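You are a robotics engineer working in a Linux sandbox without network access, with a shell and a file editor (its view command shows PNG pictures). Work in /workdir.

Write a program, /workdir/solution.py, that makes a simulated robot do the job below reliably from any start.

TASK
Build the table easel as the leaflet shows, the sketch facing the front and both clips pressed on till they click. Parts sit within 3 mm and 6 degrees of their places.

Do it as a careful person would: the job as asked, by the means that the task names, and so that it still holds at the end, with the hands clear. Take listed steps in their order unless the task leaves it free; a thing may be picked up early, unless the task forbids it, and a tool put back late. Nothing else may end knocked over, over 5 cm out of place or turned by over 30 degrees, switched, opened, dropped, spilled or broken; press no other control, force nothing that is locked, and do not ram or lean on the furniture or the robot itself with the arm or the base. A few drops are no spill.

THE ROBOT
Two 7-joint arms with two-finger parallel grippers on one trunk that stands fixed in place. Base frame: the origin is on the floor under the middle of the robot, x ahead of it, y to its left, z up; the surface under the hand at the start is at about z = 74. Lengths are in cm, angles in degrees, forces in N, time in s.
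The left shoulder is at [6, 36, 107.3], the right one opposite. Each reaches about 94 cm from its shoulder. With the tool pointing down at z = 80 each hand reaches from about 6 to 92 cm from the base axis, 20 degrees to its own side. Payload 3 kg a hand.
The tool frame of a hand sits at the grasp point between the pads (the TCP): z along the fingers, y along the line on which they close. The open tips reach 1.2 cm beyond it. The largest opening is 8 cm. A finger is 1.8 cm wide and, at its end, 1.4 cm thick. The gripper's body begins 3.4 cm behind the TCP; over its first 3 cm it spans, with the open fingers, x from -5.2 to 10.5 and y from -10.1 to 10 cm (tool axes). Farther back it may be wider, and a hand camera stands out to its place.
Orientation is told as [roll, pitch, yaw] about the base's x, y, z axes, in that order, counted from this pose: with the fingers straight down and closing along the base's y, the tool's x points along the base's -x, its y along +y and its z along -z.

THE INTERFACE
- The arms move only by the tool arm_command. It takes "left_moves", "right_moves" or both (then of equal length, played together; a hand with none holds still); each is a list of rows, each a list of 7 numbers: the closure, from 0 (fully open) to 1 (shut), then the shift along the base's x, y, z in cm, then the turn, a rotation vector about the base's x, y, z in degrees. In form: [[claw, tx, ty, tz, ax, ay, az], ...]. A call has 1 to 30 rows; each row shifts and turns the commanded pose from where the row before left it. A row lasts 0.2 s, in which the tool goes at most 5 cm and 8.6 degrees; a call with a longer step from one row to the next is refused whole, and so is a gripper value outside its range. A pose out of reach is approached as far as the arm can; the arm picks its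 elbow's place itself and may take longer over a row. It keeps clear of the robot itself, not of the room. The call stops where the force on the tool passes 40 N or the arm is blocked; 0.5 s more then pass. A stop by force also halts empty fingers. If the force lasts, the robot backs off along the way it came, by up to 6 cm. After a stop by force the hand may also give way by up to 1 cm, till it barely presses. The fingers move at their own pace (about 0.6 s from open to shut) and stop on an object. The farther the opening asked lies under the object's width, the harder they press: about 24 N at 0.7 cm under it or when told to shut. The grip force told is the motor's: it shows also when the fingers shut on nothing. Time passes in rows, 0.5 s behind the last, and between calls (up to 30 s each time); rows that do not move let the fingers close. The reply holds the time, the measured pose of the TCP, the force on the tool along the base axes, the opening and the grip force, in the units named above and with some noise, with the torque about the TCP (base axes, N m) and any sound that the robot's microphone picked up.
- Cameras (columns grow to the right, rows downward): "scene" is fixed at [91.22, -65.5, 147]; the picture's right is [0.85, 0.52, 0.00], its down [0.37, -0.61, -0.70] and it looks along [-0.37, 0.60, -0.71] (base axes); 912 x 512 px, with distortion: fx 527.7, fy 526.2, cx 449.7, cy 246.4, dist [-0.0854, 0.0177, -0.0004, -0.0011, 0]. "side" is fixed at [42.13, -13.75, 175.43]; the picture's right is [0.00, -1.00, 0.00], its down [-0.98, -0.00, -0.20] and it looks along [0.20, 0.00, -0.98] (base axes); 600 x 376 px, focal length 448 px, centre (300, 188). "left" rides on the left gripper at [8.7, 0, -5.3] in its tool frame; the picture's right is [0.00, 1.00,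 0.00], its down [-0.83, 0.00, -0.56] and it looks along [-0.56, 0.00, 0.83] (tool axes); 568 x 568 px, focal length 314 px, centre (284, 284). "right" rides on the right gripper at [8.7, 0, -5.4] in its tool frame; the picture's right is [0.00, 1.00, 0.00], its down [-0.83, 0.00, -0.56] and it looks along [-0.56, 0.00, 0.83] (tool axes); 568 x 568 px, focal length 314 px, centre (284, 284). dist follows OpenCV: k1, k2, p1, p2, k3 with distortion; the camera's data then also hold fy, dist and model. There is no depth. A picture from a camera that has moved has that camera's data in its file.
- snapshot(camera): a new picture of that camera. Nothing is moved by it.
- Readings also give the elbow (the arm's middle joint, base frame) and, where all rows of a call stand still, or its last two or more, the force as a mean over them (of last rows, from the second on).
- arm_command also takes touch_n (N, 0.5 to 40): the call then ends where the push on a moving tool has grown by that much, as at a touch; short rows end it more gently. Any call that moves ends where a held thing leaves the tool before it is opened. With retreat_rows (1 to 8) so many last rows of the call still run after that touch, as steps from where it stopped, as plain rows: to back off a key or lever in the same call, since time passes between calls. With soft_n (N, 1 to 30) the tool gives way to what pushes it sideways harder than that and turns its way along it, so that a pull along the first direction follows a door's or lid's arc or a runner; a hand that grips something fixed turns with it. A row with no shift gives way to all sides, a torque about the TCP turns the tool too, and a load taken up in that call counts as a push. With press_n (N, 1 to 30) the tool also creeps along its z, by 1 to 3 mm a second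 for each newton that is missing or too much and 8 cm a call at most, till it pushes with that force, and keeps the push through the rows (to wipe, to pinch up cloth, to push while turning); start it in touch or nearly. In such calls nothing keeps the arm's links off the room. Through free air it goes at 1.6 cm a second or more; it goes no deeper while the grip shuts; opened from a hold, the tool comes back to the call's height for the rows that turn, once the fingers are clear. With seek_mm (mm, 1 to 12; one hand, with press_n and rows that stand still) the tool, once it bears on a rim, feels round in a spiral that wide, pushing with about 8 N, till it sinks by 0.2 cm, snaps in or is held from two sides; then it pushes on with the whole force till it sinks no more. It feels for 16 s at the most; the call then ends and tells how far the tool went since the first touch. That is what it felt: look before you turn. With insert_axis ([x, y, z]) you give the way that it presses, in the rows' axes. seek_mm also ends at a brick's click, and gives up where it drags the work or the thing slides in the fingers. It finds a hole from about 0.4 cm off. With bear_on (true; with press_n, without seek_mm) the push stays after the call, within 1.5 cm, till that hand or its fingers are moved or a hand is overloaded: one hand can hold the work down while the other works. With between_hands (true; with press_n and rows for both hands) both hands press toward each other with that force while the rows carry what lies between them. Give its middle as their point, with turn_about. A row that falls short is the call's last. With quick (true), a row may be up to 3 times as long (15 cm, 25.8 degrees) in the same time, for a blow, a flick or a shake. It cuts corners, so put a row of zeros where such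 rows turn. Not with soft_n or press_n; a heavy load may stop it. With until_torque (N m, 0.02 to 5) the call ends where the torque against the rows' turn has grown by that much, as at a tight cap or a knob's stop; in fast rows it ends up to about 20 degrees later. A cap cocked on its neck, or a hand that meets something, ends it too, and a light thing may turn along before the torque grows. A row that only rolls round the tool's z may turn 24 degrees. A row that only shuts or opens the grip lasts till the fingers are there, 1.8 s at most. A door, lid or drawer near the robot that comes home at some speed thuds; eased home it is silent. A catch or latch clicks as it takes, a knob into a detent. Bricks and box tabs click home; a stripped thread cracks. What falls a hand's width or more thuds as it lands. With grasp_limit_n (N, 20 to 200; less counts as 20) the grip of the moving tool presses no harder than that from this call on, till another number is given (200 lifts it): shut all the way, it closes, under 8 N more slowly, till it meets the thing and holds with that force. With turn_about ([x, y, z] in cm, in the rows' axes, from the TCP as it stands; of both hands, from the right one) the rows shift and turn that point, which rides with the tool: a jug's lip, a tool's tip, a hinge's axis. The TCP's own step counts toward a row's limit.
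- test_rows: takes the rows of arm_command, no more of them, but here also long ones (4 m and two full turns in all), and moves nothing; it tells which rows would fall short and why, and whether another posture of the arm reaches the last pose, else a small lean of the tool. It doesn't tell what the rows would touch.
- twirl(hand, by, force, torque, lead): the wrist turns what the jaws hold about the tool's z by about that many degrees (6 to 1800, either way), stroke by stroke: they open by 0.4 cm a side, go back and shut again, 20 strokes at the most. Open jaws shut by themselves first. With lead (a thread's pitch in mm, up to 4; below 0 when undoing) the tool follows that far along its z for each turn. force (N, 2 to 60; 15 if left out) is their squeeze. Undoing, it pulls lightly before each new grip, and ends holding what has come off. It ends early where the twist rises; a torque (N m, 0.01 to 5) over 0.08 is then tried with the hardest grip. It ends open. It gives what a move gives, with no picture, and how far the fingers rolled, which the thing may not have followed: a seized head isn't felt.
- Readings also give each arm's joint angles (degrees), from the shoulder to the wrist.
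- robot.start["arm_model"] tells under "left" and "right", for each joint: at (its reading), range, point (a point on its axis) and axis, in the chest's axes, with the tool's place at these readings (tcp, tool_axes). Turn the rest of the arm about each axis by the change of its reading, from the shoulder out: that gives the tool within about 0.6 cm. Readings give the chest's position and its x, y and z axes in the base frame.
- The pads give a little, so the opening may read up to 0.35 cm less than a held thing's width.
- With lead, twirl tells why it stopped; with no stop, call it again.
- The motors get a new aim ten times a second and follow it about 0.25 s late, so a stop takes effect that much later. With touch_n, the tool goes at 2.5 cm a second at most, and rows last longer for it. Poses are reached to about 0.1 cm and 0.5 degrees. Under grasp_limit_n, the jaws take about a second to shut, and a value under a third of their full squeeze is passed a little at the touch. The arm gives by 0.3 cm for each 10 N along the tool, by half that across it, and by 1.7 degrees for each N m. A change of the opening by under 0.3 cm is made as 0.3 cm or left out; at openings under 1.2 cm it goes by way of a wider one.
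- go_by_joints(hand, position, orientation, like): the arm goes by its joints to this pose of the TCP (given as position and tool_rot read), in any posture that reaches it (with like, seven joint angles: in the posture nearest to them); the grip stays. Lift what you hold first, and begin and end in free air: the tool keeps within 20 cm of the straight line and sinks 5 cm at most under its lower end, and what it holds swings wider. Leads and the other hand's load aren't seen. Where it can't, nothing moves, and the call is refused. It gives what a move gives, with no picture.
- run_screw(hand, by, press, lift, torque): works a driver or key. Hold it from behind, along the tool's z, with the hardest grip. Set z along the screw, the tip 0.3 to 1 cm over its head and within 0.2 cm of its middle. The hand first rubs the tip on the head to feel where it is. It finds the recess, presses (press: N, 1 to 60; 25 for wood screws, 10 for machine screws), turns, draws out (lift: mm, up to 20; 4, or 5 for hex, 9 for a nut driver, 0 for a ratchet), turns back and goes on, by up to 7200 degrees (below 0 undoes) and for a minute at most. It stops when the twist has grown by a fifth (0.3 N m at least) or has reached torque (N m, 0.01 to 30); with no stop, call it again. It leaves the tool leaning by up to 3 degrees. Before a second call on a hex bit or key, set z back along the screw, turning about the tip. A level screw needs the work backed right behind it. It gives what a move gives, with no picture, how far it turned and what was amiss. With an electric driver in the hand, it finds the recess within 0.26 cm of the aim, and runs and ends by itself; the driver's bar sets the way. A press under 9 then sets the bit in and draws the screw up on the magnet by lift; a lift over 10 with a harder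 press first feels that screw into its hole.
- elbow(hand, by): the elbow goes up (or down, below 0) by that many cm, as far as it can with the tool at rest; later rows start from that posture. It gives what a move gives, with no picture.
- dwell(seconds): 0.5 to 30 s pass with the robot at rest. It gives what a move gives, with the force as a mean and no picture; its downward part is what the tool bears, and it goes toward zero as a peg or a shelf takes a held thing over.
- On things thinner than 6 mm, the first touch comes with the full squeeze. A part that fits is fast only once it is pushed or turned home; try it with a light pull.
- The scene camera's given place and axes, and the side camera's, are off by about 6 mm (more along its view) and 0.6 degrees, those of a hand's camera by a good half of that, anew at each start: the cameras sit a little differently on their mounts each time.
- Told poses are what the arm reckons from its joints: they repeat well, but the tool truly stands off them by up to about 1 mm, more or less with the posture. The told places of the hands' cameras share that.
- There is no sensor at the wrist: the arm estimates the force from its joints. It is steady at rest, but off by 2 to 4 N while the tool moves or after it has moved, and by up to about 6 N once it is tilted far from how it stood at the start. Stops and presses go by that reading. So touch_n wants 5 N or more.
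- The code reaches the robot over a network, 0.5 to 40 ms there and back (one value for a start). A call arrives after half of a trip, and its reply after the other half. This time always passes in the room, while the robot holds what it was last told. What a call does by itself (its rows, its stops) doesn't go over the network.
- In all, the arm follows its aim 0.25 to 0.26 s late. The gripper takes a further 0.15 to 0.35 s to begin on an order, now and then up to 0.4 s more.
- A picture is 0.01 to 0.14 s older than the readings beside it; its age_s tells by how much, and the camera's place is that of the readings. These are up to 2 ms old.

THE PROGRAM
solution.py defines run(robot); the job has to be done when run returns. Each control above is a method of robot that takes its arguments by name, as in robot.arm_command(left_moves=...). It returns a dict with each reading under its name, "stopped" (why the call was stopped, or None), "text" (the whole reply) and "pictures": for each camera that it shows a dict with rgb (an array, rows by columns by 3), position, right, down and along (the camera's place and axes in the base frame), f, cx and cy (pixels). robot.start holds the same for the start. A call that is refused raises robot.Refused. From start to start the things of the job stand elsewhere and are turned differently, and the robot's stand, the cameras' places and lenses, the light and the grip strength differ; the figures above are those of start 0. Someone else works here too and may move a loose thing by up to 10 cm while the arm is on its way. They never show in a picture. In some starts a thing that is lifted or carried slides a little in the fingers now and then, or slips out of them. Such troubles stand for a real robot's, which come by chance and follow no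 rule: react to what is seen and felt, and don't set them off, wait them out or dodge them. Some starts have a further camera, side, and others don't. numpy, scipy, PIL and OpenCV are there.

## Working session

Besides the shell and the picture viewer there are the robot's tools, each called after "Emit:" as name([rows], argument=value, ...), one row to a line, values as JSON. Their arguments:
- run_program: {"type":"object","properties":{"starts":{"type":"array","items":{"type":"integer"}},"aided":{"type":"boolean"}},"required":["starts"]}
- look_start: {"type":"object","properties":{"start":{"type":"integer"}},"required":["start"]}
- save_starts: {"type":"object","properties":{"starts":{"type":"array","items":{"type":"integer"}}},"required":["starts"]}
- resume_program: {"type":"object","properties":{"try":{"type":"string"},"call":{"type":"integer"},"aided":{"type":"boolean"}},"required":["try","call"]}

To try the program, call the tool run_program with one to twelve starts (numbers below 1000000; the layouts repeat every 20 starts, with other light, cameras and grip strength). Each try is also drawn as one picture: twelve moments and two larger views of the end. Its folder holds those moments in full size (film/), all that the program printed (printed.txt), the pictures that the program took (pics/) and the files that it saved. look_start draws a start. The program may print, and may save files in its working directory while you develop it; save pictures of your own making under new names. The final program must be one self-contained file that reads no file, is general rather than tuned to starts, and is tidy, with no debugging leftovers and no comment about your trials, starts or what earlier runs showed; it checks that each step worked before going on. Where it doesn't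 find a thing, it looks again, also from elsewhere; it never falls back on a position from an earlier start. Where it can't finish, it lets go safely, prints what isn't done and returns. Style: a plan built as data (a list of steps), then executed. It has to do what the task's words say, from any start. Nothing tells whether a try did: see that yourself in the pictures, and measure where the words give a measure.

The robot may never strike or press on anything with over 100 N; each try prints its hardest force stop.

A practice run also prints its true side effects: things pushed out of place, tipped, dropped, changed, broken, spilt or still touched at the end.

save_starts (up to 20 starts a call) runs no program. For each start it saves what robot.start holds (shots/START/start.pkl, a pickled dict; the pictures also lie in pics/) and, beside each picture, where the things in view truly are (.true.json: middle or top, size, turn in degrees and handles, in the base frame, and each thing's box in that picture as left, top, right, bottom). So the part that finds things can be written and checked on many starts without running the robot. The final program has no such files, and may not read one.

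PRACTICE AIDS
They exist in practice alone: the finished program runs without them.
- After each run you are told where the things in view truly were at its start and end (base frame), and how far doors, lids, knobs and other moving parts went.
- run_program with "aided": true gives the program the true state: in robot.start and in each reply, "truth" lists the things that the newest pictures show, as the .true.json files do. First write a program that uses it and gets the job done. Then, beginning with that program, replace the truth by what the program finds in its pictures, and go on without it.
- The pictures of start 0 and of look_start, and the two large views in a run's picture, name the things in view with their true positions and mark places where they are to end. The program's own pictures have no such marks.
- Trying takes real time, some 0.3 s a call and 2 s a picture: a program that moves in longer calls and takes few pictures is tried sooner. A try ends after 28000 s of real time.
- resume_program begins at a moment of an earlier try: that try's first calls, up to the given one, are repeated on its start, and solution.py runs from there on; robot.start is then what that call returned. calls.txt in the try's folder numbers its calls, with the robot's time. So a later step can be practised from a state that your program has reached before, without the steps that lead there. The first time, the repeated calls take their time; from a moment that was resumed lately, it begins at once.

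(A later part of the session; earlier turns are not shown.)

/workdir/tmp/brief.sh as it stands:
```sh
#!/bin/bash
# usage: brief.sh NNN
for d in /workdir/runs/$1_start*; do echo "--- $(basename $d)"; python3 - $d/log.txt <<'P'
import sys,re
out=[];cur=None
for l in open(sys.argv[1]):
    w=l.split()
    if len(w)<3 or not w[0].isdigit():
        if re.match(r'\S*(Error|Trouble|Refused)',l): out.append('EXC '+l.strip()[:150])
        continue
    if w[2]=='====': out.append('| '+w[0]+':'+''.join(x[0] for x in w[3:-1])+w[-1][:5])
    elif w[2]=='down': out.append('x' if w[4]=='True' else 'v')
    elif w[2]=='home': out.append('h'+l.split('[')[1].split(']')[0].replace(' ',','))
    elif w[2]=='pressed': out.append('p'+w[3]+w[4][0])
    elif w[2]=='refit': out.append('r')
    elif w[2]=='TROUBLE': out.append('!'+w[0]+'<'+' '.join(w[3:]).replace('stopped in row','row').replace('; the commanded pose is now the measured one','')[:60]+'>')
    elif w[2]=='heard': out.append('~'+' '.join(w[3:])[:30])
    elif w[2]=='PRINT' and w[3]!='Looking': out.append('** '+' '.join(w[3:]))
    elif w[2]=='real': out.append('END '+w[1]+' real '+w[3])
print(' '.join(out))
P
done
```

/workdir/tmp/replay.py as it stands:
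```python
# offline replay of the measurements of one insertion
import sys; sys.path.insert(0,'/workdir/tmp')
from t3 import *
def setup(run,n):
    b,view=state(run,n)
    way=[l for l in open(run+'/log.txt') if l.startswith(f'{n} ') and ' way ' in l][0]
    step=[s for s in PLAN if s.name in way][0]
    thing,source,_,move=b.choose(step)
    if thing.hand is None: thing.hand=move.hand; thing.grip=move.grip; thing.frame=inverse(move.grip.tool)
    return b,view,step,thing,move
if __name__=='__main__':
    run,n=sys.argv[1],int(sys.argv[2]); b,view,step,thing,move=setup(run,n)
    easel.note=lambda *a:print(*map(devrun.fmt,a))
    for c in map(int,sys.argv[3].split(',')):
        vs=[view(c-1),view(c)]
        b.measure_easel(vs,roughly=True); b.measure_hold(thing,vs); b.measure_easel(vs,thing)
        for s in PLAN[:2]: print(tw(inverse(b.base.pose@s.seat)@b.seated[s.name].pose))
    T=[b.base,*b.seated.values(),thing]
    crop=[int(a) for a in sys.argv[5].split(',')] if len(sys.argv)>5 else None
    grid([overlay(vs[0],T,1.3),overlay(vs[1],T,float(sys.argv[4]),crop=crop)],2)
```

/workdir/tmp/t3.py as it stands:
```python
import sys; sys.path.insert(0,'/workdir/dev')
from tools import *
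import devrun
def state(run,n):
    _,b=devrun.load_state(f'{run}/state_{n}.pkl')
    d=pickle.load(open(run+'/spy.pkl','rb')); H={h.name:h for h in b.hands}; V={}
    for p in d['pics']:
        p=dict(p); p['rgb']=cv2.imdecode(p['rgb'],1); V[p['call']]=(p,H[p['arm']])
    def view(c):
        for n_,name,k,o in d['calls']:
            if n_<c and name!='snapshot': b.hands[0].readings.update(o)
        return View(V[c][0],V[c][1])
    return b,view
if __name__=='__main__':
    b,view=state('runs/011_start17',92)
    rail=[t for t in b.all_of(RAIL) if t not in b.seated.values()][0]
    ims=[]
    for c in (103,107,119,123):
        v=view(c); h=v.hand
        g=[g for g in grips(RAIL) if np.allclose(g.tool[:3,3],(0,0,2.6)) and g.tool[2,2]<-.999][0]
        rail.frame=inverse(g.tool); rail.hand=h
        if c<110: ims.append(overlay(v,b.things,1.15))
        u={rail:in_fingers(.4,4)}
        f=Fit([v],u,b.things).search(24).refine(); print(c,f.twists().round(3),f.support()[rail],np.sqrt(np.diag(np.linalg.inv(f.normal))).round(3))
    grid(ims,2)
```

Emit:
run_program(starts=[1,2,4,13,17,5])

```text
start 1: the program ran to its end; ended at 734 s after 595 calls; force stops 0; side effects: none; picture: runs/027_start1/film.png
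truly, at the start (base frame, cm): easel base middle [56.3, 0.6, 75.0], turned -90.0 degrees; easel side middle [57.5, 28.5, 82.1], turned -90.0 degrees; easel side middle [57.5, 20.5, 82.1], turned -90.0 degrees; cross rail middle [37.1, 21.6, 75.4], turned 85.0 degrees; cross rail middle [69.5, 25.5, 75.4], turned -86.0 degrees; pencil ledge middle [39.9, -0.1, 75.1], turned 124.0 degrees; drawing board middle [67.6, -26.3, 82.2], turned -83.0 degrees; stump cup middle [48.7, -21.3, 77.0], turned -60.0 degrees; board clip middle [60.0, -23.2, 77.9], turned -83.0 degrees; board clip middle [60.9, -31.1, 77.9], turned -83.0 degrees; slotted rack middle [52.5, 24.5, 74.9], turned -90.0 degrees; board holder middle [63.6, -26.8, 76.0], turned -83.0 degrees; easel leaflet middle [83.1, 1.1, 87.3], turned -93.0 degrees; eraser pack middle [62.0, -47.0, 74.9], turned -83.0 degrees; brown mailer left inner wall middle [44.6, -51.6, 74.1], turned to 0.0 degrees (shut 90.0, open 0.0)
truly, at the end (base frame, cm): easel base middle [56.3, 0.6, 75.0], turned -90.0 degrees; easel side middle [56.3, -2.8, 82.3], turned -90.0 degrees; easel side middle [56.2, 9.2, 82.3], turned -90.0 degrees; cross rail middle [61.0, 3.2, 78.0], turned -90.0 degrees; pencil ledge middle [52.2, 3.1, 78.9], turned -90.0 degrees; drawing board middle [55.6, 3.3, 86.8], turned -90.0 degrees; stump cup middle [59.4, -8.5, 77.8], turned -89.0 degrees; board clip middle [58.0, 8.8, 93.5], turned -89.0 degrees; board clip middle [58.1, -2.2, 93.5], turned -89.0 degrees; brown mailer left inner wall middle [44.6, -51.6, 74.1], turned to 0.0 degrees (shut 90.0, open 0.0); brown mailer left wall top middle [44.6, -54.5, 74.1], turned to 0.0 degrees (shut 90.0, open 0.0); brown mailer left front ear middle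 [36.1, -57.9, 74.1], turned to -0.0 degrees (shut 90.0, open 0.0); brown mailer left outer wall middle [44.6, -57.5, 74.1], turned to -0.0 degrees (shut 90.0, open 0.0); brown mailer left back ear middle [53.0, -57.9, 74.1], turned to 0.0 degrees (shut 90.0, open 0.0); slotted rack middle [52.5, 24.5, 74.9], turned -90.0 degrees; eraser pack middle [62.0, -47.0, 74.9], turned -83.0 degrees
truly, parts that move: brown mailer left inner wall turns from 90 (shut) to 0 (open) degrees: 0 at the start, 0 to 0 on the way, 0 at the end; brown mailer left wall top turns from 90 (shut) to 0 (open) degrees: 0 at the start, 0 to 0 on the way, 0 at the end; brown mailer left front ear turns from 90 (shut) to 0 (open) degrees: -0 at the start, -0 to -0 on the way, -0 at the end; brown mailer left outer wall turns from 90 (shut) to 0 (open) degrees: -0 at the start, -0 to -0 on the way, -0 at the end; brown mailer left back ear turns from 90 (shut) to 0 (open) degrees: 0 at the start, 0 to 0 on the way, 0 at the end; brown mailer left lid wing turns from 90 (shut) to 0 (open) degrees: 0 at the start, 0 to 0 on the way, 0 at the end
The easel is built.

start 2: the program ran to its end; ended at 645 s after 358 calls; force stops 0; side effects: none; picture: runs/027_start2/film.png
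truly, at the start (base frame, cm): easel base middle [67.9, 4.7, 75.0], turned -92.0 degrees; easel side middle [60.1, 34.2, 82.1], turned -94.0 degrees; easel side middle [59.6, 26.2, 82.1], turned -94.0 degrees; cross rail middle [43.4, 9.0, 75.4], turned -47.0 degrees; cross rail middle [54.1, 2.9, 75.4], turned -94.0 degrees; pencil ledge middle [45.7, -24.9, 75.1], turned -33.0 degrees; drawing board middle [67.4, -23.0, 82.2], turned -89.0 degrees; stump cup middle [86.6, -20.9, 77.0], turned -7.0 degrees; board clip middle [60.2, -19.1, 77.9], turned -89.0 degrees; board clip middle [60.3, -27.1, 77.9], turned -89.0 degrees; slotted rack middle [54.9, 30.5, 74.9], turned -94.0 degrees; board holder middle [63.4, -23.0, 76.0], turned -89.0 degrees; easel leaflet middle [90.6, 13.5, 87.3], turned -94.0 degrees; eraser pack middle [67.0, -42.0, 74.9], turned -83.0 degrees; brown mailer left inner wall middle [49.6, -46.6, 74.1], turned to 0.0 degrees (shut 90.0, open 0.0); brown mailer left wall top middle [49.6, -49.5, 74.1], turned to 0.0 degrees (shut 90.0, open 0.0)
truly, at the end (base frame, cm): easel base middle [67.9, 4.7, 75.0], turned -92.0 degrees; easel side middle [67.8, 1.2, 82.3], turned -92.0 degrees; easel side middle [68.2, 13.2, 82.3], turned -92.0 degrees; cross rail middle [72.8, 7.0, 78.0], turned -92.0 degrees; cross rail middle [70.2, 7.1, 88.4], turned -93.0 degrees; pencil ledge middle [64.1, 7.3, 78.9], turned -92.0 degrees; drawing board middle [38.9, -43.0, 81.7], turned -180.0 degrees; stump cup middle [86.6, -20.9, 77.0], turned -7.0 degrees; board clip middle [60.2, -19.1, 77.9], turned -89.0 degrees; board clip middle [60.3, -27.1, 77.9], turned -89.0 degrees; brown mailer left front ear middle [41.1, -52.9, 74.1], turned to -0.0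 degrees (shut 90.0, open 0.0); brown mailer left inner wall middle [49.6, -46.6, 74.1], turned to 0.0 degrees (shut 90.0, open 0.0); brown mailer left wall top middle [49.6, -49.5, 74.1], turned to 0.0 degrees (shut 90.0, open 0.0); brown mailer left outer wall middle [49.6, -52.5, 74.1], turned to -0.0 degrees (shut 90.0, open 0.0); slotted rack middle [54.9, 30.5, 74.9], turned -94.0 degrees; brown mailer front wall middle [41.1, -64.5, 74.1], turned to 0.0 degrees (shut 90.0, open 0.0)
truly, parts that move: brown mailer left inner wall turns from 90 (shut) to 0 (open) degrees: 0 at the start, 0 to 0 on the way, 0 at the end; brown mailer left wall top turns from 90 (shut) to 0 (open) degrees: 0 at the start, 0 to 0 on the way, 0 at the end; brown mailer left front ear turns from 90 (shut) to 0 (open) degrees: -0 at the start, -0 to -0 on the way, -0 at the end; brown mailer left outer wall turns from 90 (shut) to 0 (open) degrees: -0 at the start, -0 to -0 on the way, -0 at the end; brown mailer left lid wing turns from 90 (shut) to 0 (open) degrees: 0 at the start, 0 to 0 on the way, 0 at the end; brown mailer left back ear turns from 90 (shut) to 0 (open) degrees: 0 at the start, 0 to 0 on the way, 0 at the end; brown mailer front wall turns from 90 (shut) to 0 (open) degrees: 0 at the start, 0 to 0 on the way, 0 at the end
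Not done: board, left clip, right clip, cup

start 4: the program ran to its end; ended at 624 s after 480 calls; force stops 0; side effects: none; picture: runs/027_start4/film.png
truly, at the start (base frame, cm): easel base middle [52.0, 10.3, 75.0], turned 2.0 degrees; easel side middle [60.2, 36.0, 82.1], turned -83.0 degrees; easel side middle [61.2, 28.1, 82.1], turned -83.0 degrees; cross rail middle [39.4, 27.8, 75.4], turned 84.0 degrees; cross rail middle [45.9, 30.2, 76.2], turned -83.0 degrees; pencil ledge middle [43.0, -3.6, 75.1], turned 9.0 degrees; drawing board middle [61.2, -21.7, 82.2], turned -98.0 degrees; stump cup middle [69.1, 7.4, 77.0], turned -131.0 degrees; board clip middle [54.7, -16.7, 77.9], turned -98.0 degrees; board clip middle [53.5, -24.7, 77.9], turned -98.0 degrees; slotted rack middle [55.8, 31.4, 74.9], turned -83.0 degrees; board holder middle [57.2, -21.2, 76.0], turned -98.0 degrees; eraser pack middle [62.0, -37.0, 74.9], turned -83.0 degrees; easel leaflet middle [86.0, 21.0, 87.3], turned -95.0 degrees; brown mailer left lid wing middle [61.7, -49.3, 74.1], turned to 0.0 degrees (shut 90.0, open 0.0); brown mailer left inner wall middle [44.6, -41.6, 74.1], turned to 0.0 degrees (shut 90.0, open 0.0)
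truly, at the end (base frame, cm): easel base middle [52.0, 10.3, 75.0], turned 2.0 degrees; easel side middle [55.5, 10.4, 82.3], turned 2.0 degrees; easel side middle [43.4, 10.1, 82.3], turned 2.0 degrees; cross rail middle [49.4, 12.4, 88.4], turned 2.0 degrees; cross rail middle [49.4, 15.0, 78.0], turned -179.0 degrees; pencil ledge middle [49.6, 6.2, 78.9], turned 1.0 degrees; drawing board middle [49.5, 9.6, 86.8], turned 2.0 degrees; stump cup middle [61.1, 13.5, 77.8], turned -178.0 degrees; board clip middle [44.0, 11.9, 93.5], turned 2.0 degrees; board clip middle [55.0, 12.2, 93.5], turned 2.0 degrees; brown mailer left front ear middle [36.1, -47.9, 74.1], turned to -0.0 degrees (shut 90.0, open 0.0); brown mailer left inner wall middle [44.6, -41.6, 74.1], turned to 0.0 degrees (shut 90.0, open 0.0); brown mailer left wall top middle [44.6, -44.5, 74.1], turned to 0.0 degrees (shut 90.0, open 0.0); brown mailer left outer wall middle [44.6, -47.5, 74.1], turned to -0.0 degrees (shut 90.0, open 0.0); brown mailer left back ear middle [53.0, -47.9, 74.1], turned to 0.0 degrees (shut 90.0, open 0.0); brown mailer front wall middle [36.0, -59.5, 74.1], turned to 0.0 degrees (shut 90.0, open 0.0)
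truly, parts that move: brown mailer left lid wing turns from 90 (shut) to 0 (open) degrees: 0 at the start, 0 to 0 on the way, 0 at the end; brown mailer left inner wall turns from 90 (shut) to 0 (open) degrees: 0 at the start, 0 to 0 on the way, 0 at the end; brown mailer left back ear turns from 90 (shut) to 0 (open) degrees: 0 at the start, 0 to 0 on the way, 0 at the end; brown mailer left wall top turns from 90 (shut) to 0 (open) degrees: 0 at the start, 0 to 0 on the way, 0 at the end; brown mailer left outer wall turns from 90 (shut) to 0 (open) degrees: -0 at the start, -0 to -0 on the way, -0 at the end; brown mailer left front ear turns from 90 (shut) to 0 (open) degrees: -0 at the start, -0 to -0 on the way, -0 at the end; brown mailer front wall turns from 90 (shut) to 0 (open) degrees: 0 at the start, 0 to 0 on the way, 0 at the end
The easel is built.

start 13: the program ran to its end; ended at 666 s after 407 calls; force stops 0; side effects: none; picture: runs/027_start13/film.png
truly, at the start (base frame, cm): easel base middle [52.0, -8.5, 75.0], turned 78.0 degrees; easel side middle [59.1, 19.8, 82.1], turned -88.0 degrees; easel side middle [59.4, 11.8, 82.1], turned -88.0 degrees; cross rail middle [49.3, 15.5, 76.2], turned -88.0 degrees; cross rail middle [35.7, 16.6, 75.4], turned 114.0 degrees; pencil ledge middle [36.7, -17.5, 75.1], turned -95.0 degrees; drawing board middle [59.6, -35.2, 82.2], turned -57.0 degrees; stump cup middle [40.5, -41.2, 77.0], turned 50.0 degrees; board clip middle [51.4, -35.8, 77.9], turned -57.0 degrees; board clip middle [55.8, -42.5, 77.9], turned -57.0 degrees; slotted rack middle [54.3, 15.7, 74.9], turned -88.0 degrees; board holder middle [56.3, -37.4, 76.0], turned -57.0 degrees; eraser pack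 middle [62.0, -57.0, 74.9], turned -83.0 degrees; brown mailer left inner wall middle [44.6, -61.6, 74.1], turned to 0.0 degrees (shut 90.0, open 0.0); easel leaflet middle [80.9, -20.0, 87.3], turned -98.0 degrees; brown mailer left wall top middle [44.6, -64.5, 74.1], turned to 0.0 degrees (shut 90.0, open 0.0)
truly, at the end (base frame, cm): easel base middle [52.0, -8.5, 75.0], turned 78.0 degrees; easel side middle [52.8, -5.1, 82.3], turned 78.0 degrees; easel side middle [50.3, -16.9, 82.3], turned 78.0 degrees; cross rail middle [49.4, -10.5, 88.4], turned -102.0 degrees; cross rail middle [46.9, -10.0, 78.0], turned 78.0 degrees; pencil ledge middle [36.7, -17.5, 75.1], turned -95.0 degrees; drawing board middle [59.6, -35.2, 82.2], turned -57.0 degrees; stump cup middle [40.5, -41.2, 77.0], turned 50.0 degrees; board clip middle [51.4, -35.8, 77.9], turned -57.0 degrees; board clip middle [55.8, -42.5, 77.9], turned -57.0 degrees; board holder middle [56.3, -37.4, 76.0], turned -57.0 degrees; brown mailer left inner wall middle [44.6, -61.6, 74.1], turned to 0.0 degrees (shut 90.0, open 0.0); brown mailer left wall top middle [44.6, -64.5, 74.1], turned to 0.0 degrees (shut 90.0, open 0.0)
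truly, parts that move: brown mailer left inner wall turns from 90 (shut) to 0 (open) degrees: 0 at the start, 0 to 0 on the way, 0 at the end; brown mailer left wall top turns from 90 (shut) to 0 (open) degrees: 0 at the start, 0 to 0 on the way, 0 at the end
Not done: ledge, board, left clip, right clip, cup

start 17: the program ran to its end; ended at 530 s after 430 calls; force stops 0; side effects: none; picture: runs/027_start17/film.png
truly, at the start (base frame, cm): easel base middle [63.1, 0.3, 75.0], turned -87.0 degrees; easel side middle [68.9, 29.2, 82.1], turned -89.0 degrees; easel side middle [69.1, 21.2, 82.1], turned -89.0 degrees; cross rail middle [45.7, 22.6, 75.4], turned -99.0 degrees; cross rail middle [54.0, 24.8, 76.2], turned -89.0 degrees; pencil ledge middle [41.5, -1.2, 75.1], turned 96.0 degrees; drawing board middle [66.2, -26.7, 82.2], turned -86.0 degrees; stump cup middle [48.6, -0.9, 77.0], turned -173.0 degrees; board clip middle [58.7, -23.2, 77.9], turned -86.0 degrees; board clip middle [59.3, -31.2, 77.9], turned -86.0 degrees; slotted rack middle [64.0, 25.0, 74.9], turned -89.0 degrees; board holder middle [62.2, -26.9, 76.0], turned -86.0 degrees; easel leaflet middle [89.9, 13.3, 87.3], turned -89.0 degrees; eraser pack middle [72.0, -47.0, 74.9], turned -83.0 degrees
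truly, at the end (base frame, cm): easel base middle [63.1, 0.3, 75.0], turned -87.0 degrees; easel side middle [63.2, -3.2, 82.3], turned -87.0 degrees; easel side middle [62.5, 8.8, 82.3], turned -87.0 degrees; cross rail middle [67.7, 3.0, 78.0], turned -87.0 degrees; cross rail middle [65.1, 2.8, 88.4], turned -87.0 degrees; pencil ledge middle [58.9, 2.5, 78.9], turned -87.0 degrees; drawing board middle [62.3, 2.8, 86.8], turned -87.0 degrees; stump cup middle [66.6, -8.7, 77.8], turned -86.0 degrees; board clip middle [65.0, -2.5, 93.5], turned -87.0 degrees; board clip middle [64.3, 8.5, 93.5], turned -87.0 degrees; brown mailer left front ear middle [46.1, -57.9, 74.1], turned to -0.0 degrees (shut 90.0, open 0.0); brown mailer left inner wall middle [54.6, -51.6, 74.1], turned to 0.0 degrees (shut 90.0, open 0.0); brown mailer left wall top middle [54.6, -54.5, 74.1], turned to 0.0 degrees (shut 90.0, open 0.0); brown mailer left outer wall middle [54.6, -57.5, 74.1], turned to -0.0 degrees (shut 90.0, open 0.0)
truly, parts that move: brown mailer left inner wall turns from 90 (shut) to 0 (open) degrees: 0 at the start, 0 to 0 on the way, 0 at the end; brown mailer left wall top turns from 90 (shut) to 0 (open) degrees: 0 at the start, 0 to 0 on the way, 0 at the end; brown mailer left outer wall turns from 90 (shut) to 0 (open) degrees: -0 at the start, -0 to -0 on the way, -0 at the end; brown mailer left front ear turns from 90 (shut) to 0 (open) degrees: -0 at the start, -0 to -0 on the way, -0 at the end
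The easel is built.

start 5: the program ran to its end; ended at 532 s after 332 calls; force stops 0; side effects: none; picture: runs/027_start5/film.png
truly, at the start (base frame, cm): easel base middle [43.6, 7.3, 75.0], turned -90.0 degrees; easel side middle [52.5, 33.5, 82.1], turned -90.0 degrees; easel side middle [52.5, 25.5, 82.1], turned -90.0 degrees; cross rail middle [61.1, 12.1, 75.4], turned -118.0 degrees; cross rail middle [28.6, 28.9, 75.4], turned 82.0 degrees; pencil ledge middle [31.5, 8.0, 75.1], turned -90.0 degrees; drawing board middle [50.1, -22.1, 82.2], turned -115.0 degrees; stump cup middle [30.8, -14.5, 77.0], turned -38.0 degrees; board clip middle [45.3, -15.4, 77.9], turned -115.0 degrees; board clip middle [41.9, -22.7, 77.9], turned -115.0 degrees; eraser pack middle [57.0, -42.0, 74.9], turned -83.0 degrees; board holder middle [46.5, -20.4, 76.0], turned -115.0 degrees; slotted rack middle [47.5, 29.5, 74.9], turned -90.0 degrees; easel leaflet middle [76.9, 7.9, 87.3], turned -90.0 degrees; brown mailer left lid wing middle [56.7, -54.3, 74.1], turned to 0.0 degrees (shut 90.0, open 0.0); brown mailer left back ear middle [48.0, -52.9, 74.1], turned to 0.0 degrees (shut 90.0, open 0.0)
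truly, at the end (base frame, cm): easel base middle [43.6, 7.3, 75.0], turned -90.0 degrees; easel side middle [43.6, 3.8, 82.3], turned -90.0 degrees; easel side middle [43.6, 15.8, 82.3], turned -90.0 degrees; cross rail middle [48.4, 9.7, 78.0], turned 90.0 degrees; cross rail middle [33.2, 26.1, 74.4], turned 88.0 degrees; pencil ledge middle [31.5, 8.0, 75.1], turned -90.0 degrees; drawing board middle [50.1, -22.1, 82.2], turned -115.0 degrees; stump cup middle [30.8, -14.5, 77.0], turned -38.0 degrees; board clip middle [45.3, -15.4, 77.9], turned -115.0 degrees; board clip middle [41.9, -22.7, 77.9], turned -115.0 degrees; brown mailer left inner wall middle [39.6, -46.6, 74.1], turned to 0.0 degrees (shut 90.0, open 0.0); brown mailer left wall top middle [39.6, -49.5, 74.1], turned to 0.0 degrees (shut 90.0, open 0.0); brown mailer left outer wall middle [39.6, -52.5, 74.1], turned to -0.0 degrees (shut 90.0, open 0.0); brown mailer left front ear middle [31.1, -52.9, 74.1], turned to -0.0 degrees (shut 90.0, open 0.0); brown mailer left back ear middle [48.0, -52.9, 74.1], turned to 0.0 degrees (shut 90.0, open 0.0); slotted rack middle [47.5, 29.5, 74.9], turned -90.0 degrees
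truly, parts that move: brown mailer left lid wing turns from 90 (shut) to 0 (open) degrees: 0 at the start, 0 to 0 on the way, 0 at the end; brown mailer left back ear turns from 90 (shut) to 0 (open) degrees: 0 at the start, 0 to 0 on the way, 0 at the end; brown mailer left inner wall turns from 90 (shut) to 0 (open) degrees: 0 at the start, 0 to 0 on the way, 0 at the end; brown mailer left wall top turns from 90 (shut) to 0 (open) degrees: 0 at the start, 0 to 0 on the way, 0 at the end; brown mailer left outer wall turns from 90 (shut) to 0 (open) degrees: -0 at the start, -0 to -0 on the way, -0 at the end; brown mailer left front ear turns from 90 (shut) to 0 (open) degrees: -0 at the start, -0 to -0 on the way, -0 at the end
Not done: top rail, ledge, board, left clip, right clip, cup
```

```bash
cd /workdir && tmp/brief.sh 027 && python3 - <<'EOF'
import re
s=open('dev/easel.py').read()
# fallback: self-contained copy
open('tmp/fallback_027.py','w').write(s)
EOF
```

```text
--- 027_start1
| 20:lside v h0 | 56:rside v h-0.01 | 91:lrail r v v v h-0.02,0.06 | 139:trail v v v r v v r x r v v v r v r v v v v v r v x x x r v !298<the part does not go in> | 310:trail v v r v r h0.09,0.03 r | 349:ledge x r x r v r v r v r h-0.01,-0.03 | 414:board v h-0.08 | 451:lclip r v v v h0.13 ~snap p18T | 499:rclip r v v h0.11 ~snap p18T | 540:cup v h0 ** The easel is built. END 734s real 1181.88
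--- 027_start13
| 20:lside v h-0.04 | 56:rside v h-0.07 | 91:lrail r v v v h0.01,0.06 | 139:trail v v v h-0.02,-0.01 | 188:ledge !190<there is no clear way for the left hand> | 216:ledge !217<there is no clear way for the left hand> | 243:ledge !244<there is no clear way for the left hand> | 270:ledge !271<there is no clear way for the left hand> | 297:ledge !298<there is no clear way for the left hand> | 324:ledge !325<there is no clear way for the left hand> | 351:ledge !352<there is no clear way for the left hand> | 378:ledge !379<there is no clear way for the left hand> ** Not done: ledge, board, left clip, right clip, cup END 666s real 827.29
--- 027_start17
| 20:lside v h0.04 | 56:rside v h0.01 | 91:lrail v v v h0,0.04 | 139:trail v r v v v v v h0.05,0.07 | 208:ledge v v r h0.01,0 | 251:board r v h-0.04 | 286:lclip r v v h0.15 ~snap p18T | 327:rclip v v v h0.11 ~snap p18T | 375:cup v h-0.07 ** The easel is built. END 530s real 826.34
--- 027_start2
| 20:lside v h-0.03 | 56:rside v h0.03 | 91:lrail v v v h0.05,0 | 139:trail v v v v v v h0.09,0.06 | 208:ledge v v h-0.02,0.03 | 252:board r !264<there is no room for the hand at the seat> | 275:board !275<no grip leads from where the board is to its seat> | 286:board !286<no grip leads from where the board is to its seat> | 297:board !297<no grip leads from where the board is to its seat> | 308:board !308<no grip leads from where the board is to its seat> | 319:board !319<no grip leads from where the board is to its seat> | 330:board !330<no grip leads from where the board is to its seat> | 341:board !341<no grip leads from where the board is to its seat> ** Not done: board, left clip, right clip, cup END 644s real 1085.78
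--- 027_start4
| 20:lside v h0.01 | 57:rside v h-0.01 | 93:lrail v v v x v v v v h-0.01,0.01 | 176:trail v v x v v v v v h0,-0.01 | 259:ledge r v v v h0.04,0.14 | 308:board v h-0.11 | 344:lclip r v v r h0.08 ~snap p18T | 385:rclip r v v h0.03 ~snap p18T | 425:cup v h-0.05 ** The easel is built. END 624s real 926.33
--- 027_start5
| 20:lside v h-0.04 | 55:rside v h0.01 | 90:lrail v v v v v h-0.05,0.03 | 153:trail !164<row 4 (right hand): the held thing left the tool> | 190:trail !190<no grip leads from where the rail is to its seat> | 210:trail !210<no grip leads from where the rail is to its seat> | 230:trail !230<no grip leads from where the rail is to its seat> | 250:trail !250<no grip leads from where the rail is to its seat> | 270:trail !270<no grip leads from where the rail is to its seat> | 290:trail !290<no grip leads from where the rail is to its seat> | 310:trail !310<no grip leads from where the rail is to its seat> ** Not done: top rail, ledge, board, left clip, right clip, cup END 532s real 654.49
```

View /workdir/runs/027_start1/film.png

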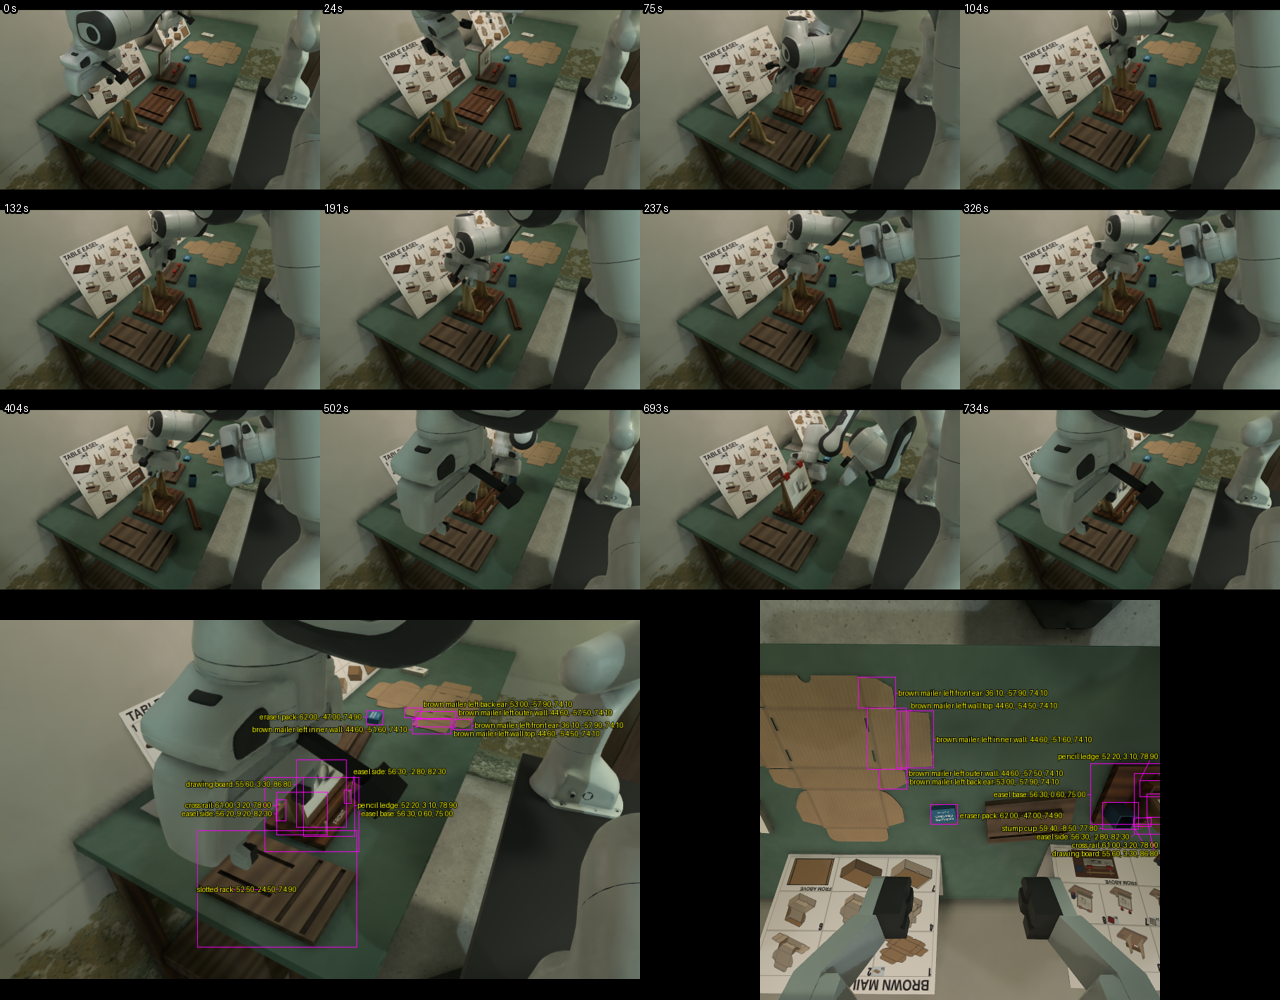

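```bash
cd /workdir && awk '$1>=139 && $1<=348' runs/027_start1/log.txt | grep -v ' measure ' | cut -c1-170 | head -120
```

```text
139 185s released 0.96 [0.04 0.04 0.02 0.29 0.08 0.09]
139 185s ==== top rail
139 185s way top rail left [0 0 1.8] 0.9 14.95 [58.48 2.97 87.1] None
142 194s relocate rail 1 1 130 [-0.19 0.07 0.05] [-0.35 0.02 -0.02]
145 197s relocate rail 0.99 0.97 180 [0.02 -0.05 0.01] [-1.06 -0.06 0.15]
147 200s gripped 0.86 42.1 [-1.1 -1.4 0.7]
151 205s at [8.25 8.27] [[0.06 -0.08] [0.13 -0.13]] -0.07
153 211s watcher [8.1 -29.95 14.19] 60.44
155 211s at [8.32 8.29] [[0.06 -0.07] [0.03 -0.12]] 0.03
159 214s at [3.69 3.69] [[0.03 0.01] [0.01 0.03]] 0.01
159 214s rim 2.8 1 [0 0]
163 220s down -0.35 False [2.36 2.34] [[-0.04 -0.04] [-0.05 -0.01]] [-1.3 0.4 0.9]
165 220s at [2.34 2.35] [[-0.03 -0.03] [-0.05 -0.01]] 0.02
165 220s rim 1.4 1 [0 0]
169 225s down -0.35 False [1.48 0.98] [[0.05 -0.08] [0.02 -0.02]] [-1.1 -0.8 -0.4]
171 225s at [1.46 0.99] [[0.02 -0.06] [0 -0.02]] 0.02
171 225s rim 1.4 0 [0 0]
176 231s down -0.35 False [1.43 1.35] [[0.06 0.02] [0.04 0.01]] [-0.7 -0.4 5.1]
178 231s refit rail 0.76 (0.86 118) [0.15 0 0.08] [0.08 0.42 -0.04]
178 231s at [1.46 1.31] [[0.14 -0.01] [0.05 0.02]] 0.1
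178 231s rim 1.4 1 [0 0]
183 237s down -0.35 False [1.57 1.1] [[0.09 0.05] [-0.01 -0.06]] [-0.3 -1 1.3]
185 237s at [1.58 1.12] [[0 0.11] [-0.03 -0.05]] 0.02
185 237s rim 1.4 0 [0 0]
190 243s down -0.35 False [1.45 1.34] [[0 -0.03] [-0.01 -0.01]] [0.7 -0.5 5.3]
192 243s refit rail 0.8 (0.89 113) [0.12 -0.01 0.1] [0.07 0.39 0.08]
192 243s at [1.46 1.31] [[0.09 -0.06] [-0.03 0.02]] 0.12
192 243s rim 1.4 1 [0.06 0.02]
197 250s down -0.35 True [1.8 1.43] [[0.31 0.01] [0.19 -0.04]] [-1.9 -1.2 1.5]
199 250s refit rail 0.74 (0.82 121) [0.14 0 0.08] [0.04 0.01 0.09]
199 250s at [1.78 1.45] [[0.2 -0.01] [0.19 -0.03]] 0.01
199 250s rim 1.4 1 [-0.06 -0.02]
204 256s down -0.35 False [1.61 1.1] [[-0.04 -0.03] [-0.06 -0.08]] [-1.2 0.2 0.8]
206 256s at [1.61 1.09] [[-0.02 -0.03] [-0.05 -0.05]] 0.02
206 256s rim 1.4 0 [0.06 0.02]
211 262s down -0.35 False [1.42 1.27] [[0.11 0.05] [0.09 0.1]] [-1.9 -0.1 4.4]
213 262s at [1.45 1.28] [[0.15 0.01] [0.06 0.02]] 0.09
213 262s rim 1.4 1 [-0.02 0.06]
218 268s down -0.35 False [1.78 1.46] [[0.22 0.21] [0.13 0.13]] [-0.3 -1.2 6.3]
220 268s refit rail 0.73 (0.85 126) [0.17 0 0.11] [-0.04 0.16 0.06]
220 268s at [1.73 1.46] [[0.06 0.28] [0.03 0.2]] 0.02
220 268s rim 1.4 1 [0.02 -0.06]
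225 275s down -0.35 False [1.86 1.43] [[0.15 0.05] [0.12 -0.04]] [-2.7 -0.2 6]
227 275s refit rail 0.73 (0.81 124) [0.13 -0.02 0.08] [0.35 0.11 0.12]
227 275s at [1.88 1.42] [[0.3 -0.01] [0.23 0.02]] 0.07
227 275s rim 1.4 1 [0.12 -0.03]
232 281s down -0.35 False [1.83 1.41] [[0.22 0.05] [0.15 -0.01]] [-1.9 -0.8 4.2]
234 281s at [1.83 1.43] [[0.29 -0.01] [0.24 -0.03]] 0.04
234 281s rim 1.4 1 [-0.12 0.03]
239 288s down -0.35 False [1.81 1.39] [[0.06 0] [0.01 0.02]] [-2 -0.3 4.7]
241 288s at [1.75 1.46] [[0.02 0.17] [-0.19 -0.02]] 0.21
241 288s rim 1.4 0 [0.03 0.12]
246 295s down -0.35 False [1.42 1.79] [[0.08 0.2] [-0.13 0.12]] [-1.1 -0.3 6.1]
248 295s at [1.46 1.73] [[0.02 0.15] [0.04 0.16]] -0.02
248 295s rim 1.4 1 [-0.03 -0.12]
253 301s down -0.35 False [1.82 1.39] [[0.12 -0.06] [0.13 -0.06]] [-0.8 -1.6 5.8]
255 301s at [1.83 1.46] [[0.18 -0.08] [0.02 -0.11]] 0.15
255 301s rim 1.4 1 [0.08 0.08]
260 308s down -0.35 False [1.85 1.46] [[0.32 0.15] [0.17 0.08]] [-4.6 -0.9 5.4]
262 308s refit rail 0.71 (0.82 119) [0.12 0.01 0.09] [-0.03 0.09 -0.02]
262 308s at [1.8 1.46] [[0.29 0.03] [0.24 -0.03]] 0.05
262 308s rim 1.4 0 [-0.08 -0.08]
267 314s down -0.35 False [1.43 1.85] [[-0.09 -0.05] [-0.15 -0.02]] [-0.8 -1.6 5.9]
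269 314s at [1.48 1.8] [[0.03 0.02] [-0.04 0.04]] 0.06
269 314s rim 1.4 1 [0.08 -0.08]
274 321s down -0.35 True [1.8 1.41] [[0.2 -0.09] [0.13 -0.11]] [-1.4 -0.3 1.4]
276 321s at [1.8 1.48] [[0.12 -0.05] [0.03 -0.07]] 0.09
276 321s rim 1.4 0 [-0.08 0.08]
281 327s down -0.35 True [1.48 1.87] [[-0.07 0.09] [-0.17 0.05]] [-1.8 -0.2 0.6]
283 327s at [1.44 1.81] [[-0.07 0.03] [-0.1 0.04]] 0.03
283 327s rim 1.4 1 [0.2 0]
288 334s down -0.35 True [1.85 1.42] [[0.34 0.01] [0.31 0.01]] [-2 -1.2 1.2]
290 334s refit rail 0.74 (0.8 119) [0.11 -0.01 0.06] [0.13 0.05 0.18]
290 334s at [1.86 1.45] [[0.2 0] [0.2 0.02]] 0
290 334s rim 1.4 1 [-0.2 0]
295 340s down -0.35 False [1.78 1.39] [[-0.07 0.01] [-0.08 0.02]] [-1.1 -1.6 6.9]
297 340s at [1.74 1.49] [[0.03 0.11] [-0.09 0.03]] 0.13
298 343s PRINT Looking again, because the part does not go in.
298 343s TROUBLE the part does not go in
310 363s review (base (0.81 680)) (rack (0.85 181)) (holder (0.92 566)) (side (0.88 150)) (side (0.95 332)) (board (0.79 729)) (clip (1 54)) (clip (0.96 56)) (ledge (0.96
310 363s   seated left side [0 0.05 0.01 0.03 0.31 -0.03]
310 363s   seated right side [0 0.03 0 -0.11 0.28 0.14]
310 363s   seated low rail [0.02 0.02 0 -0.01 0.14 -0.11]
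310 363s ==== top rail
310 363s way top rail left [0.01 -0.01 1.7] 0.9 15.54 [58.54 3.11 87.06] None
313 371s at [8.17 8.14] [[-0.09 -0.04] [0.03 0.01]] -0.12
315 377s watcher [8.18 -29.95 14.14] 60.44
317 377s at [8.18 8.08] [[-0.14 -0.03] [-0.16 0.04]] 0.03
321 380s at [3.72 3.67] [[-0.05 -0.01] [-0.05 0.03]] -0.01
321 380s rim 2.8 0 [0 0]
325 386s down -0.35 False [2.45 2.42] [[0 -0.01] [0 0.02]] [-2.1 -1.4 1.1]
327 386s at [2.45 2.41] [[0.05 -0.04] [0.03 -0.01]] 0.03
327 386s rim 1.4 0 [0 0]
331 391s down -0.35 False [1.01 1.53] [[-0.01 -0.04] [-0.05 -0.01]] [-1.8 -0.8 2.2]
333 391s refit rail 0.7 (0.78 120) [0.12 0.01 0.08] [0.05 0 -0.03]
333 391s at [0.98 1.54] [[-0.02 -0.01] [-0.05 0.01]] 0.01
333 391s rim 1.4 1 [0 0]
338 396s down -0.35 False [1.03 1.06] [[-0.01 -0.08] [-0.03 -0.07]] [-1.2 -0.3 0.4]
340 396s refit rail 0.75 (0.82 119) [0.11 0.01 0.1] [0.02 0.14 -0.07]
340 396s at [1.03 1.04] [[0 -0.07] [-0.03 -0.04]] 0.03
342 401s home True [0.09 0.03] [[0.07 0.05] [0.04 0.03]] [-1.2 -0.1 2] (-0.01 0)
344 401s refit rail 0.69 (0.76 140) [0.15 0 0.12] [0.05 0.28 -0.04]
344 401s at [0.08 0.03] [[-0.02 0.03] [0.03 0.02]] -0.05
```

```bash
cd /workdir && awk '$1>=188 && $1<=216' runs/027_start13/log.txt | cut -c1-250; echo; awk '$1>=252 && $1<=276' runs/027_start2/log.txt | cut -c1-250; echo;  awk '$1>=153 && $1<=191' runs/027_start5/log.txt | cut -c1-250
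```

```text
188 246s measure si 0.97/273 si 0.91/256 ra 0.99/175 ba 0.81/292 [-0.08 -0.02 -0.01]
188 246s released 0.91 [0.01 -0.02 -0.01 -0.53 -0.09 -0.04]
188 246s ==== ledge
188 246s way ledge left [8.8 0 1.8] 2.9 22.51 [55.54 -11.82 77.9] None
190 254s PRINT Looking again, because there is no clear way for the left hand.
190 254s TROUBLE there is no clear way for the left hand
216 296s measure si 0.91/560 si 0.94/701 ra 0.89/546 ra 0.92/853 ba 0.90/2143 [0.05 0 0.01]
216 296s review (base (0.9 2141)) (rack (0.97 2064)) (holder (0.92 1089)) (side (0.92 560)) (side (0.94 700)) (board (0.84 770)) (clip (0.94 103)) (clip (0.95 145)) (rail (0.92 853)) (rail (0.89 548)) (cup (0.93 352))
216 296s seeking ledge 1 False 0.12
216 296s seeking ledge 14 False 0.82
216 296s found ledge 0.82 [36.69 -17.52 75.25] [0 0 1]
216 296s   seated left side [-0.02 -0.04 -0.01 0.02 -0.07 0.07]
216 296s   seated right side [-0.01 -0.02 -0.02 0.01 0.1 0.25]
216 296s   seated low rail [-0.04 -0.08 -0.01 -0.15 -0.04 -0.02]
216 296s   seated top rail [-0.02 -0.07 0.02 -0.13 0 0.22]
216 296s ==== ledge
216 296s way ledge left [8.8 0 1.8] 2.9 22.58 [55.48 -11.86 77.89] None

252 327s measure si 0.91/222 si 0.96/91 ra 0.99/139 ra 0.93/124 ba 0.91/370 [0.02 -0.07 -0.09]
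252 327s released 0.93 [0.07 0.05 0 -0.48 0.13 -0.1]
252 327s ==== board
252 327s way board right [2.5 0 13.3] 0.6 23.3 [65.12 7.27 79.39] None
255 335s relocate board 0.85 0.92 263 [-0.04 -0.03 0.02] [-0.17 0.05 -0.15]
258 338s relocate board 0.58 0.82 311 [0.12 -0.02 0.06] [-0.1 0.07 0.14]
260 340s gripped 0.57 30.9 [-0.4 -1.4 1.1]
264 346s measure si 0.94/69 si 0.91/122 ra 1.00/86 ra 0.92/144 le 0.93/165 ba 0.88/95
264 346s refit board 0.67 (0.82 160) [-0.13 -0.02 0.1] [-0.08 23.53 0]
264 346s measure si 0.94/68 si 0.91/124 ra 1.00/86 ra 0.93/144 le 0.92/119 ba 0.90/93 bo 0.48/52
264 346s at [9.2] [[5.3 -2.85]] -0.01
264 346s PRINT Looking again, because there is no room for the hand at the seat.
264 346s TROUBLE there is no room for the hand at the seat
275 363s measure si 0.94/183 si 0.96/254 ra 0.88/160 ra 0.97/334 le 0.80/277 ba 0.87/527 [-0.07 0.03 -0.05]
275 363s review (base (0.88 528)) (rack (0.99 1109)) (holder (1 177)) (side (0.93 183)) (side (0.96 255)) (clip (0 0)) (clip (0.77 13)) (ledge (0.8 277)) (rail (0.97 334)) (rail (0.88 160)) (cup (0.22 9))
275 363s   seated left side [-0.02 0 0.01 -0.1 0.11 -0.02]
275 363s   seated right side [0.03 -0.05 0 -0.06 -0.11 -0.24]
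275 363s   seated low rail [0.02 -0.03 0 0.01 0.06 -0.25]
275 363s   seated top rail [0.02 -0.02 0.01 0.24 0.14 -0.6]
275 363s   seated ledge [0.02 0.03 0 0.25 -0.05 -0.43]
275 363s ==== board
275 363s PRINT Looking again, because no grip leads from where the board is to its seat.
275 363s TROUBLE no grip leads from where the board is to its seat

153 206s measure si 0.83/495 si 0.94/187 ba 0.70/442 [-0.01 0.04 0.01]
153 206s released 0.97 [0.07 -0.01 0.01 -0.45 -0.45 0.1]
153 206s ==== top rail
153 206s way top rail right [0 0 1.8] 0.9 0.17 [45.76 9.73 87.13] None
156 216s relocate rail 1 0.99 140 [-0.07 0.08 0.01] [-0.31 -0.01 -0.01]
159 219s relocate rail 1 0.94 140 [-0.02 -0.03 0] [-0.94 0.03 -0.06]
161 221s gripped 0.85 44.4 [0.4 -0.5 0.9]
164 225s PRINT Looking again, because stopped in row 4 (right hand): the held thing left the tool; the commanded pose is now the measured one.
164 225s TROUBLE stopped in row 4 (right hand): the held thing left the tool; the commanded pose is now the measured one
190 267s measure si 0.92/622 si 0.92/754 ra 0.91/654 ba 0.90/1512 [-0.02 0.03 0.02]
190 267s review (base (0.9 1512)) (rack (0.97 2070)) (holder (0.91 738)) (side (0.92 621)) (side (0.92 754)) (board (0.92 550)) (clip (0.98 93)) (clip (0.97 94)) (ledge (0.72 741)) (rail (0.91 654)) (cup (0.91 109))
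190 267s seeking rail 3 False 0.06
190 267s seeking rail 14 False 0.94
190 267s found rail 0.94 [33.32 26.07 74.56] [0 1 0]
190 267s   seated left side [0 0.03 -0.04 0.08 -0.04 0.02]
190 267s   seated right side [0 0.01 -0.04 0.06 -0.09 -0.11]
190 267s   seated low rail [0.07 0.03 -0.05 -0.14 -0.16 -0.1]
190 267s ==== top rail
190 267s PRINT Looking again, because no grip leads from where the rail is to its seat.
190 267s TROUBLE no grip leads from where the rail is to its seat
```

```bash
cd /workdir && cat tmp/t8.py; sed -n 1,80p dev/tools.py; awk '$1>=139 && $1<=186' runs/027_start1/log.txt | grep ' measure ' | cut -c1-170
```

```text
import sys; sys.path.insert(0,'/workdir/tmp')
from replay import *
b,view,step,thing,move=setup('runs/026_start2',223)
easel.note=lambda *a:print(*map(devrun.fmt,a))
ims=[]
vs=[view(235)]; b.measure_easel(vs,roughly=True); b.measure_hold(thing,vs); b.measure_easel(vs,thing)
for c in (239,243,249,255):
    vs=[view(c-1),view(c)]
    b.measure_easel(vs,roughly=c==239); b.measure_hold(thing,vs); b.measure_easel(vs,thing)
    print(tw(inverse(b.seat(step))@thing.pose@nearest_twin(CLIP,thing.pose,b.seat(step))), tw(thing.frame@thing.grip.tool))
    if c in (243,255):
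        for v,r,s in zip(vs,(90,45),(3.5,7)):
            p=v.project(apply(inverse(v.camera()),thing.middle())).astype(int)
            ims.append(overlay(v,b.things,s,crop=(p[0]-r,p[1]-r,p[0]+r,p[1]+r)))
grid(ims,2)
import sys,pickle; sys.path.insert(0,'/workdir/dev')
from easel import *
import easel
class FakeHand:
    def __init__(s,n):
        s.name=n; s.told_mount=pose((8.66,0,-5.37 if n=='left' else -5.41),np.c_[Y,unit(np.array([-.8268,0,-.5625])),unit(np.array([-.5625,0,.8268]))]); s.mount=s.told_mount.copy()
KINDS={'easel base':BASE,'easel side':SIDE,'cross rail':RAIL,'pencil ledge':LEDGE,'drawing board':BOARD,'stump cup':CUP,'board clip':CLIP,'slotted rack':RACK,'board holder':HOLDER}
def truth_things(tr):
    out=[]
    for t in tr:
        if t['name'] in KINDS:
            k=KINDS[t['name']]; R=turn(Z,t['yaw'])@turn(X,t['tilt'])
            out.append(Thing(k,pose(np.array(t['centre'])-R@k.solid.middle,R)))
    return out
def overlay(view,things,scale=1,gain=1.3,crop=None,fit=None):
    im=np.clip(255*(view.rgb/255.)**(1/gain),0,255).astype(np.uint8)[:,:,::-1]
    im=cv2.resize(im,None,fx=scale,fy=scale,interpolation=cv2.INTER_CUBIC)
    f=fit or Fit([view],{t:loose(t,1,1) for t in things},things) if things else None
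    for t in things:
        pts,px,n,e=f.samples(view,t,3.5)
        for p in px:
            q=((p+.5)*scale-.5).round().astype(int); im[q[1],q[0]]=(255,255,0)
            if scale>=2: im[q[1]:q[1]+2,q[0]:q[0]+2]=(255,255,0)
    if crop is not None: im=im[int(crop[1]*scale):int(crop[3]*scale),int(crop[0]*scale):int(crop[2]*scale)]
    return cv2.rotate(im,cv2.ROTATE_180)
def grid(ims,cols,out='/workdir/tmp/a.png'):
    h=max(i.shape[0] for i in ims); w=max(i.shape[1] for i in ims)
    ims=[np.pad(i,((0,h-i.shape[0]),(0,w-i.shape[1]),(0,0))) for i in ims]
    while len(ims)%cols: ims.append(np.zeros_like(ims[0]))
    cv2.imwrite(out,np.vstack([np.hstack(ims[i:i+cols]) for i in range(0,len(ims),cols)]))
def tw(T): t=to_twist(T); return np.r_[t[:3],np.degrees(t[3:])].round(3)
def yaw_of(T): return round(float(np.degrees(np.arctan2(T[1,0],T[0,0]))),2)
np.set_printoptions(suppress=True,linewidth=200)
def load_spy(path):
    d=pickle.load(open(path+'/spy.pkl','rb')); H={n:FakeHand(n) for n in('left','right')}
    for n in H:
        if len(d['start_pics'])>1: H[n].told_mount=inverse(reading_pose(d['start'],n))@camera_pose(d['start_pics'][n]); H[n].mount=H[n].told_mount.copy()
    V=[]
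    for p in d['pics']:
        p=dict(p); p['rgb']=cv2.imdecode(p['rgb'],1); v=View(p,H[p['arm']],p['gap']); v.tag=p['tag']; v.truth=p['truth']; V.append(v)
    return d,H,V
def all_truth(s):
    import json,glob
    out={}
    for f in sorted(glob.glob(f'/workdir/shots/{s}/pics/*.true.json')):
        j=json.load(open(f)); j=j['things'] if isinstance(j,dict) and 'things' in j else j
        for t in j: out[(t['name'],tuple(t['centre']))]=t
    return list(out.values())
139 185s measure si 0.81/567 si 0.91/162 ba 0.69/453 [-0.05 0.04 -0.12]
151 205s measure si 0.95/62 si 0.94/32 ra 0.00/0 ba 0.82/211
151 205s measure si 0.95/62 si 0.94/32 ra 0.00/0 ba 0.82/211 ra 0.97/59
155 211s measure si 0.97/190 si 0.91/106 ra 0.94/108 ba 0.71/335 [-0.06 -0.02 -0.07]
155 211s measure si 0.97/190 si 0.91/106 ra 0.94/109 ba 0.70/335 ra 0.96/136 [0.01 0.02 -0.04]
159 214s measure si 0.94/224 si 0.85/135 ra 0.95/153 ba 0.69/342 ra 0.93/134 [-0.07 -0.02 -0.09]
165 220s measure si 0.93/244 si 0.88/138 ra 0.94/153 ba 0.66/347 ra 0.92/127 [-0.07 -0.01 -0.09]
171 225s measure si 0.94/235 si 0.84/122 ra 0.95/167 ba 0.66/346 ra 0.88/110 [-0.08 -0.01 -0.12]
178 231s measure si 0.92/247 si 0.84/120 ra 0.94/153 ba 0.68/350 ra 0.86/117 [-0.08 -0.01 -0.1]
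185 237s measure si 0.90/246 si 0.85/124 ra 0.93/168 ba 0.65/346 ra 0.84/122 [-0.06 0 -0.12]
```

```bash
cd /workdir && python3 tmp/replay.py runs/027_start1 139 155,159,165,171,178 1.3
```

```text
measure si 0.97/190 si 0.90/104 ra 0.94/108 ba 0.70/335 [-0.06 -0.02 -0.06]
measure si 0.97/190 si 0.91/106 ra 0.94/109 ba 0.70/335 ra 0.96/136 [0.01 0.02 -0.04]
[-0.003  0.04  -0.019 -0.126  0.028  0.082]
[-0.001  0.028  0.012 -0.275  0.087 -0.202]
measure si 0.92/231 si 0.85/135 ra 0.94/154 ba 0.71/344 [-0.07 -0.02 -0.06]
measure si 0.95/223 si 0.84/134 ra 0.95/153 ba 0.69/342 ra 0.92/136 [0 0.03 -0.03]
[-0.006  0.038 -0.014 -0.143  0.07   0.057]
[-0.011  0.026 -0.002 -0.11   0.113 -0.135]
measure si 0.95/244 si 0.88/138 ra 0.94/153 ba 0.65/347 [-0.07 -0.01 -0.07]
measure si 0.93/244 si 0.88/137 ra 0.94/152 ba 0.65/348 ra 0.88/128 [0 0.03 -0.03]
[-0.01   0.043 -0.02  -0.113  0.11   0.071]
[-0.013  0.043 -0.005 -0.046  0.209 -0.134]
measure si 0.95/245 si 0.82/120 ra 0.95/187 ba 0.68/347 [-0.08 -0.01 -0.09]
measure si 0.95/237 si 0.83/122 ra 0.94/162 ba 0.66/346 ra 0.88/110 [-0.01 0.03 -0.04]
[-0.011  0.039 -0.03  -0.214  0.054  0.11 ]
[ 0.005  0.064  0.015 -0.095  0.035 -0.183]
measure si 0.92/248 si 0.85/120 ra 0.94/152 ba 0.68/350 [-0.08 -0.01 -0.08]
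measure si 0.92/249 si 0.84/120 ra 0.94/154 ba 0.67/350 ra 0.85/117 [-0.01 0.02 -0.04]
[-0.011  0.04  -0.03  -0.234 -0.157 -0.009]
[ 0.005  0.069  0.022  0.006  0.191 -0.131]
```

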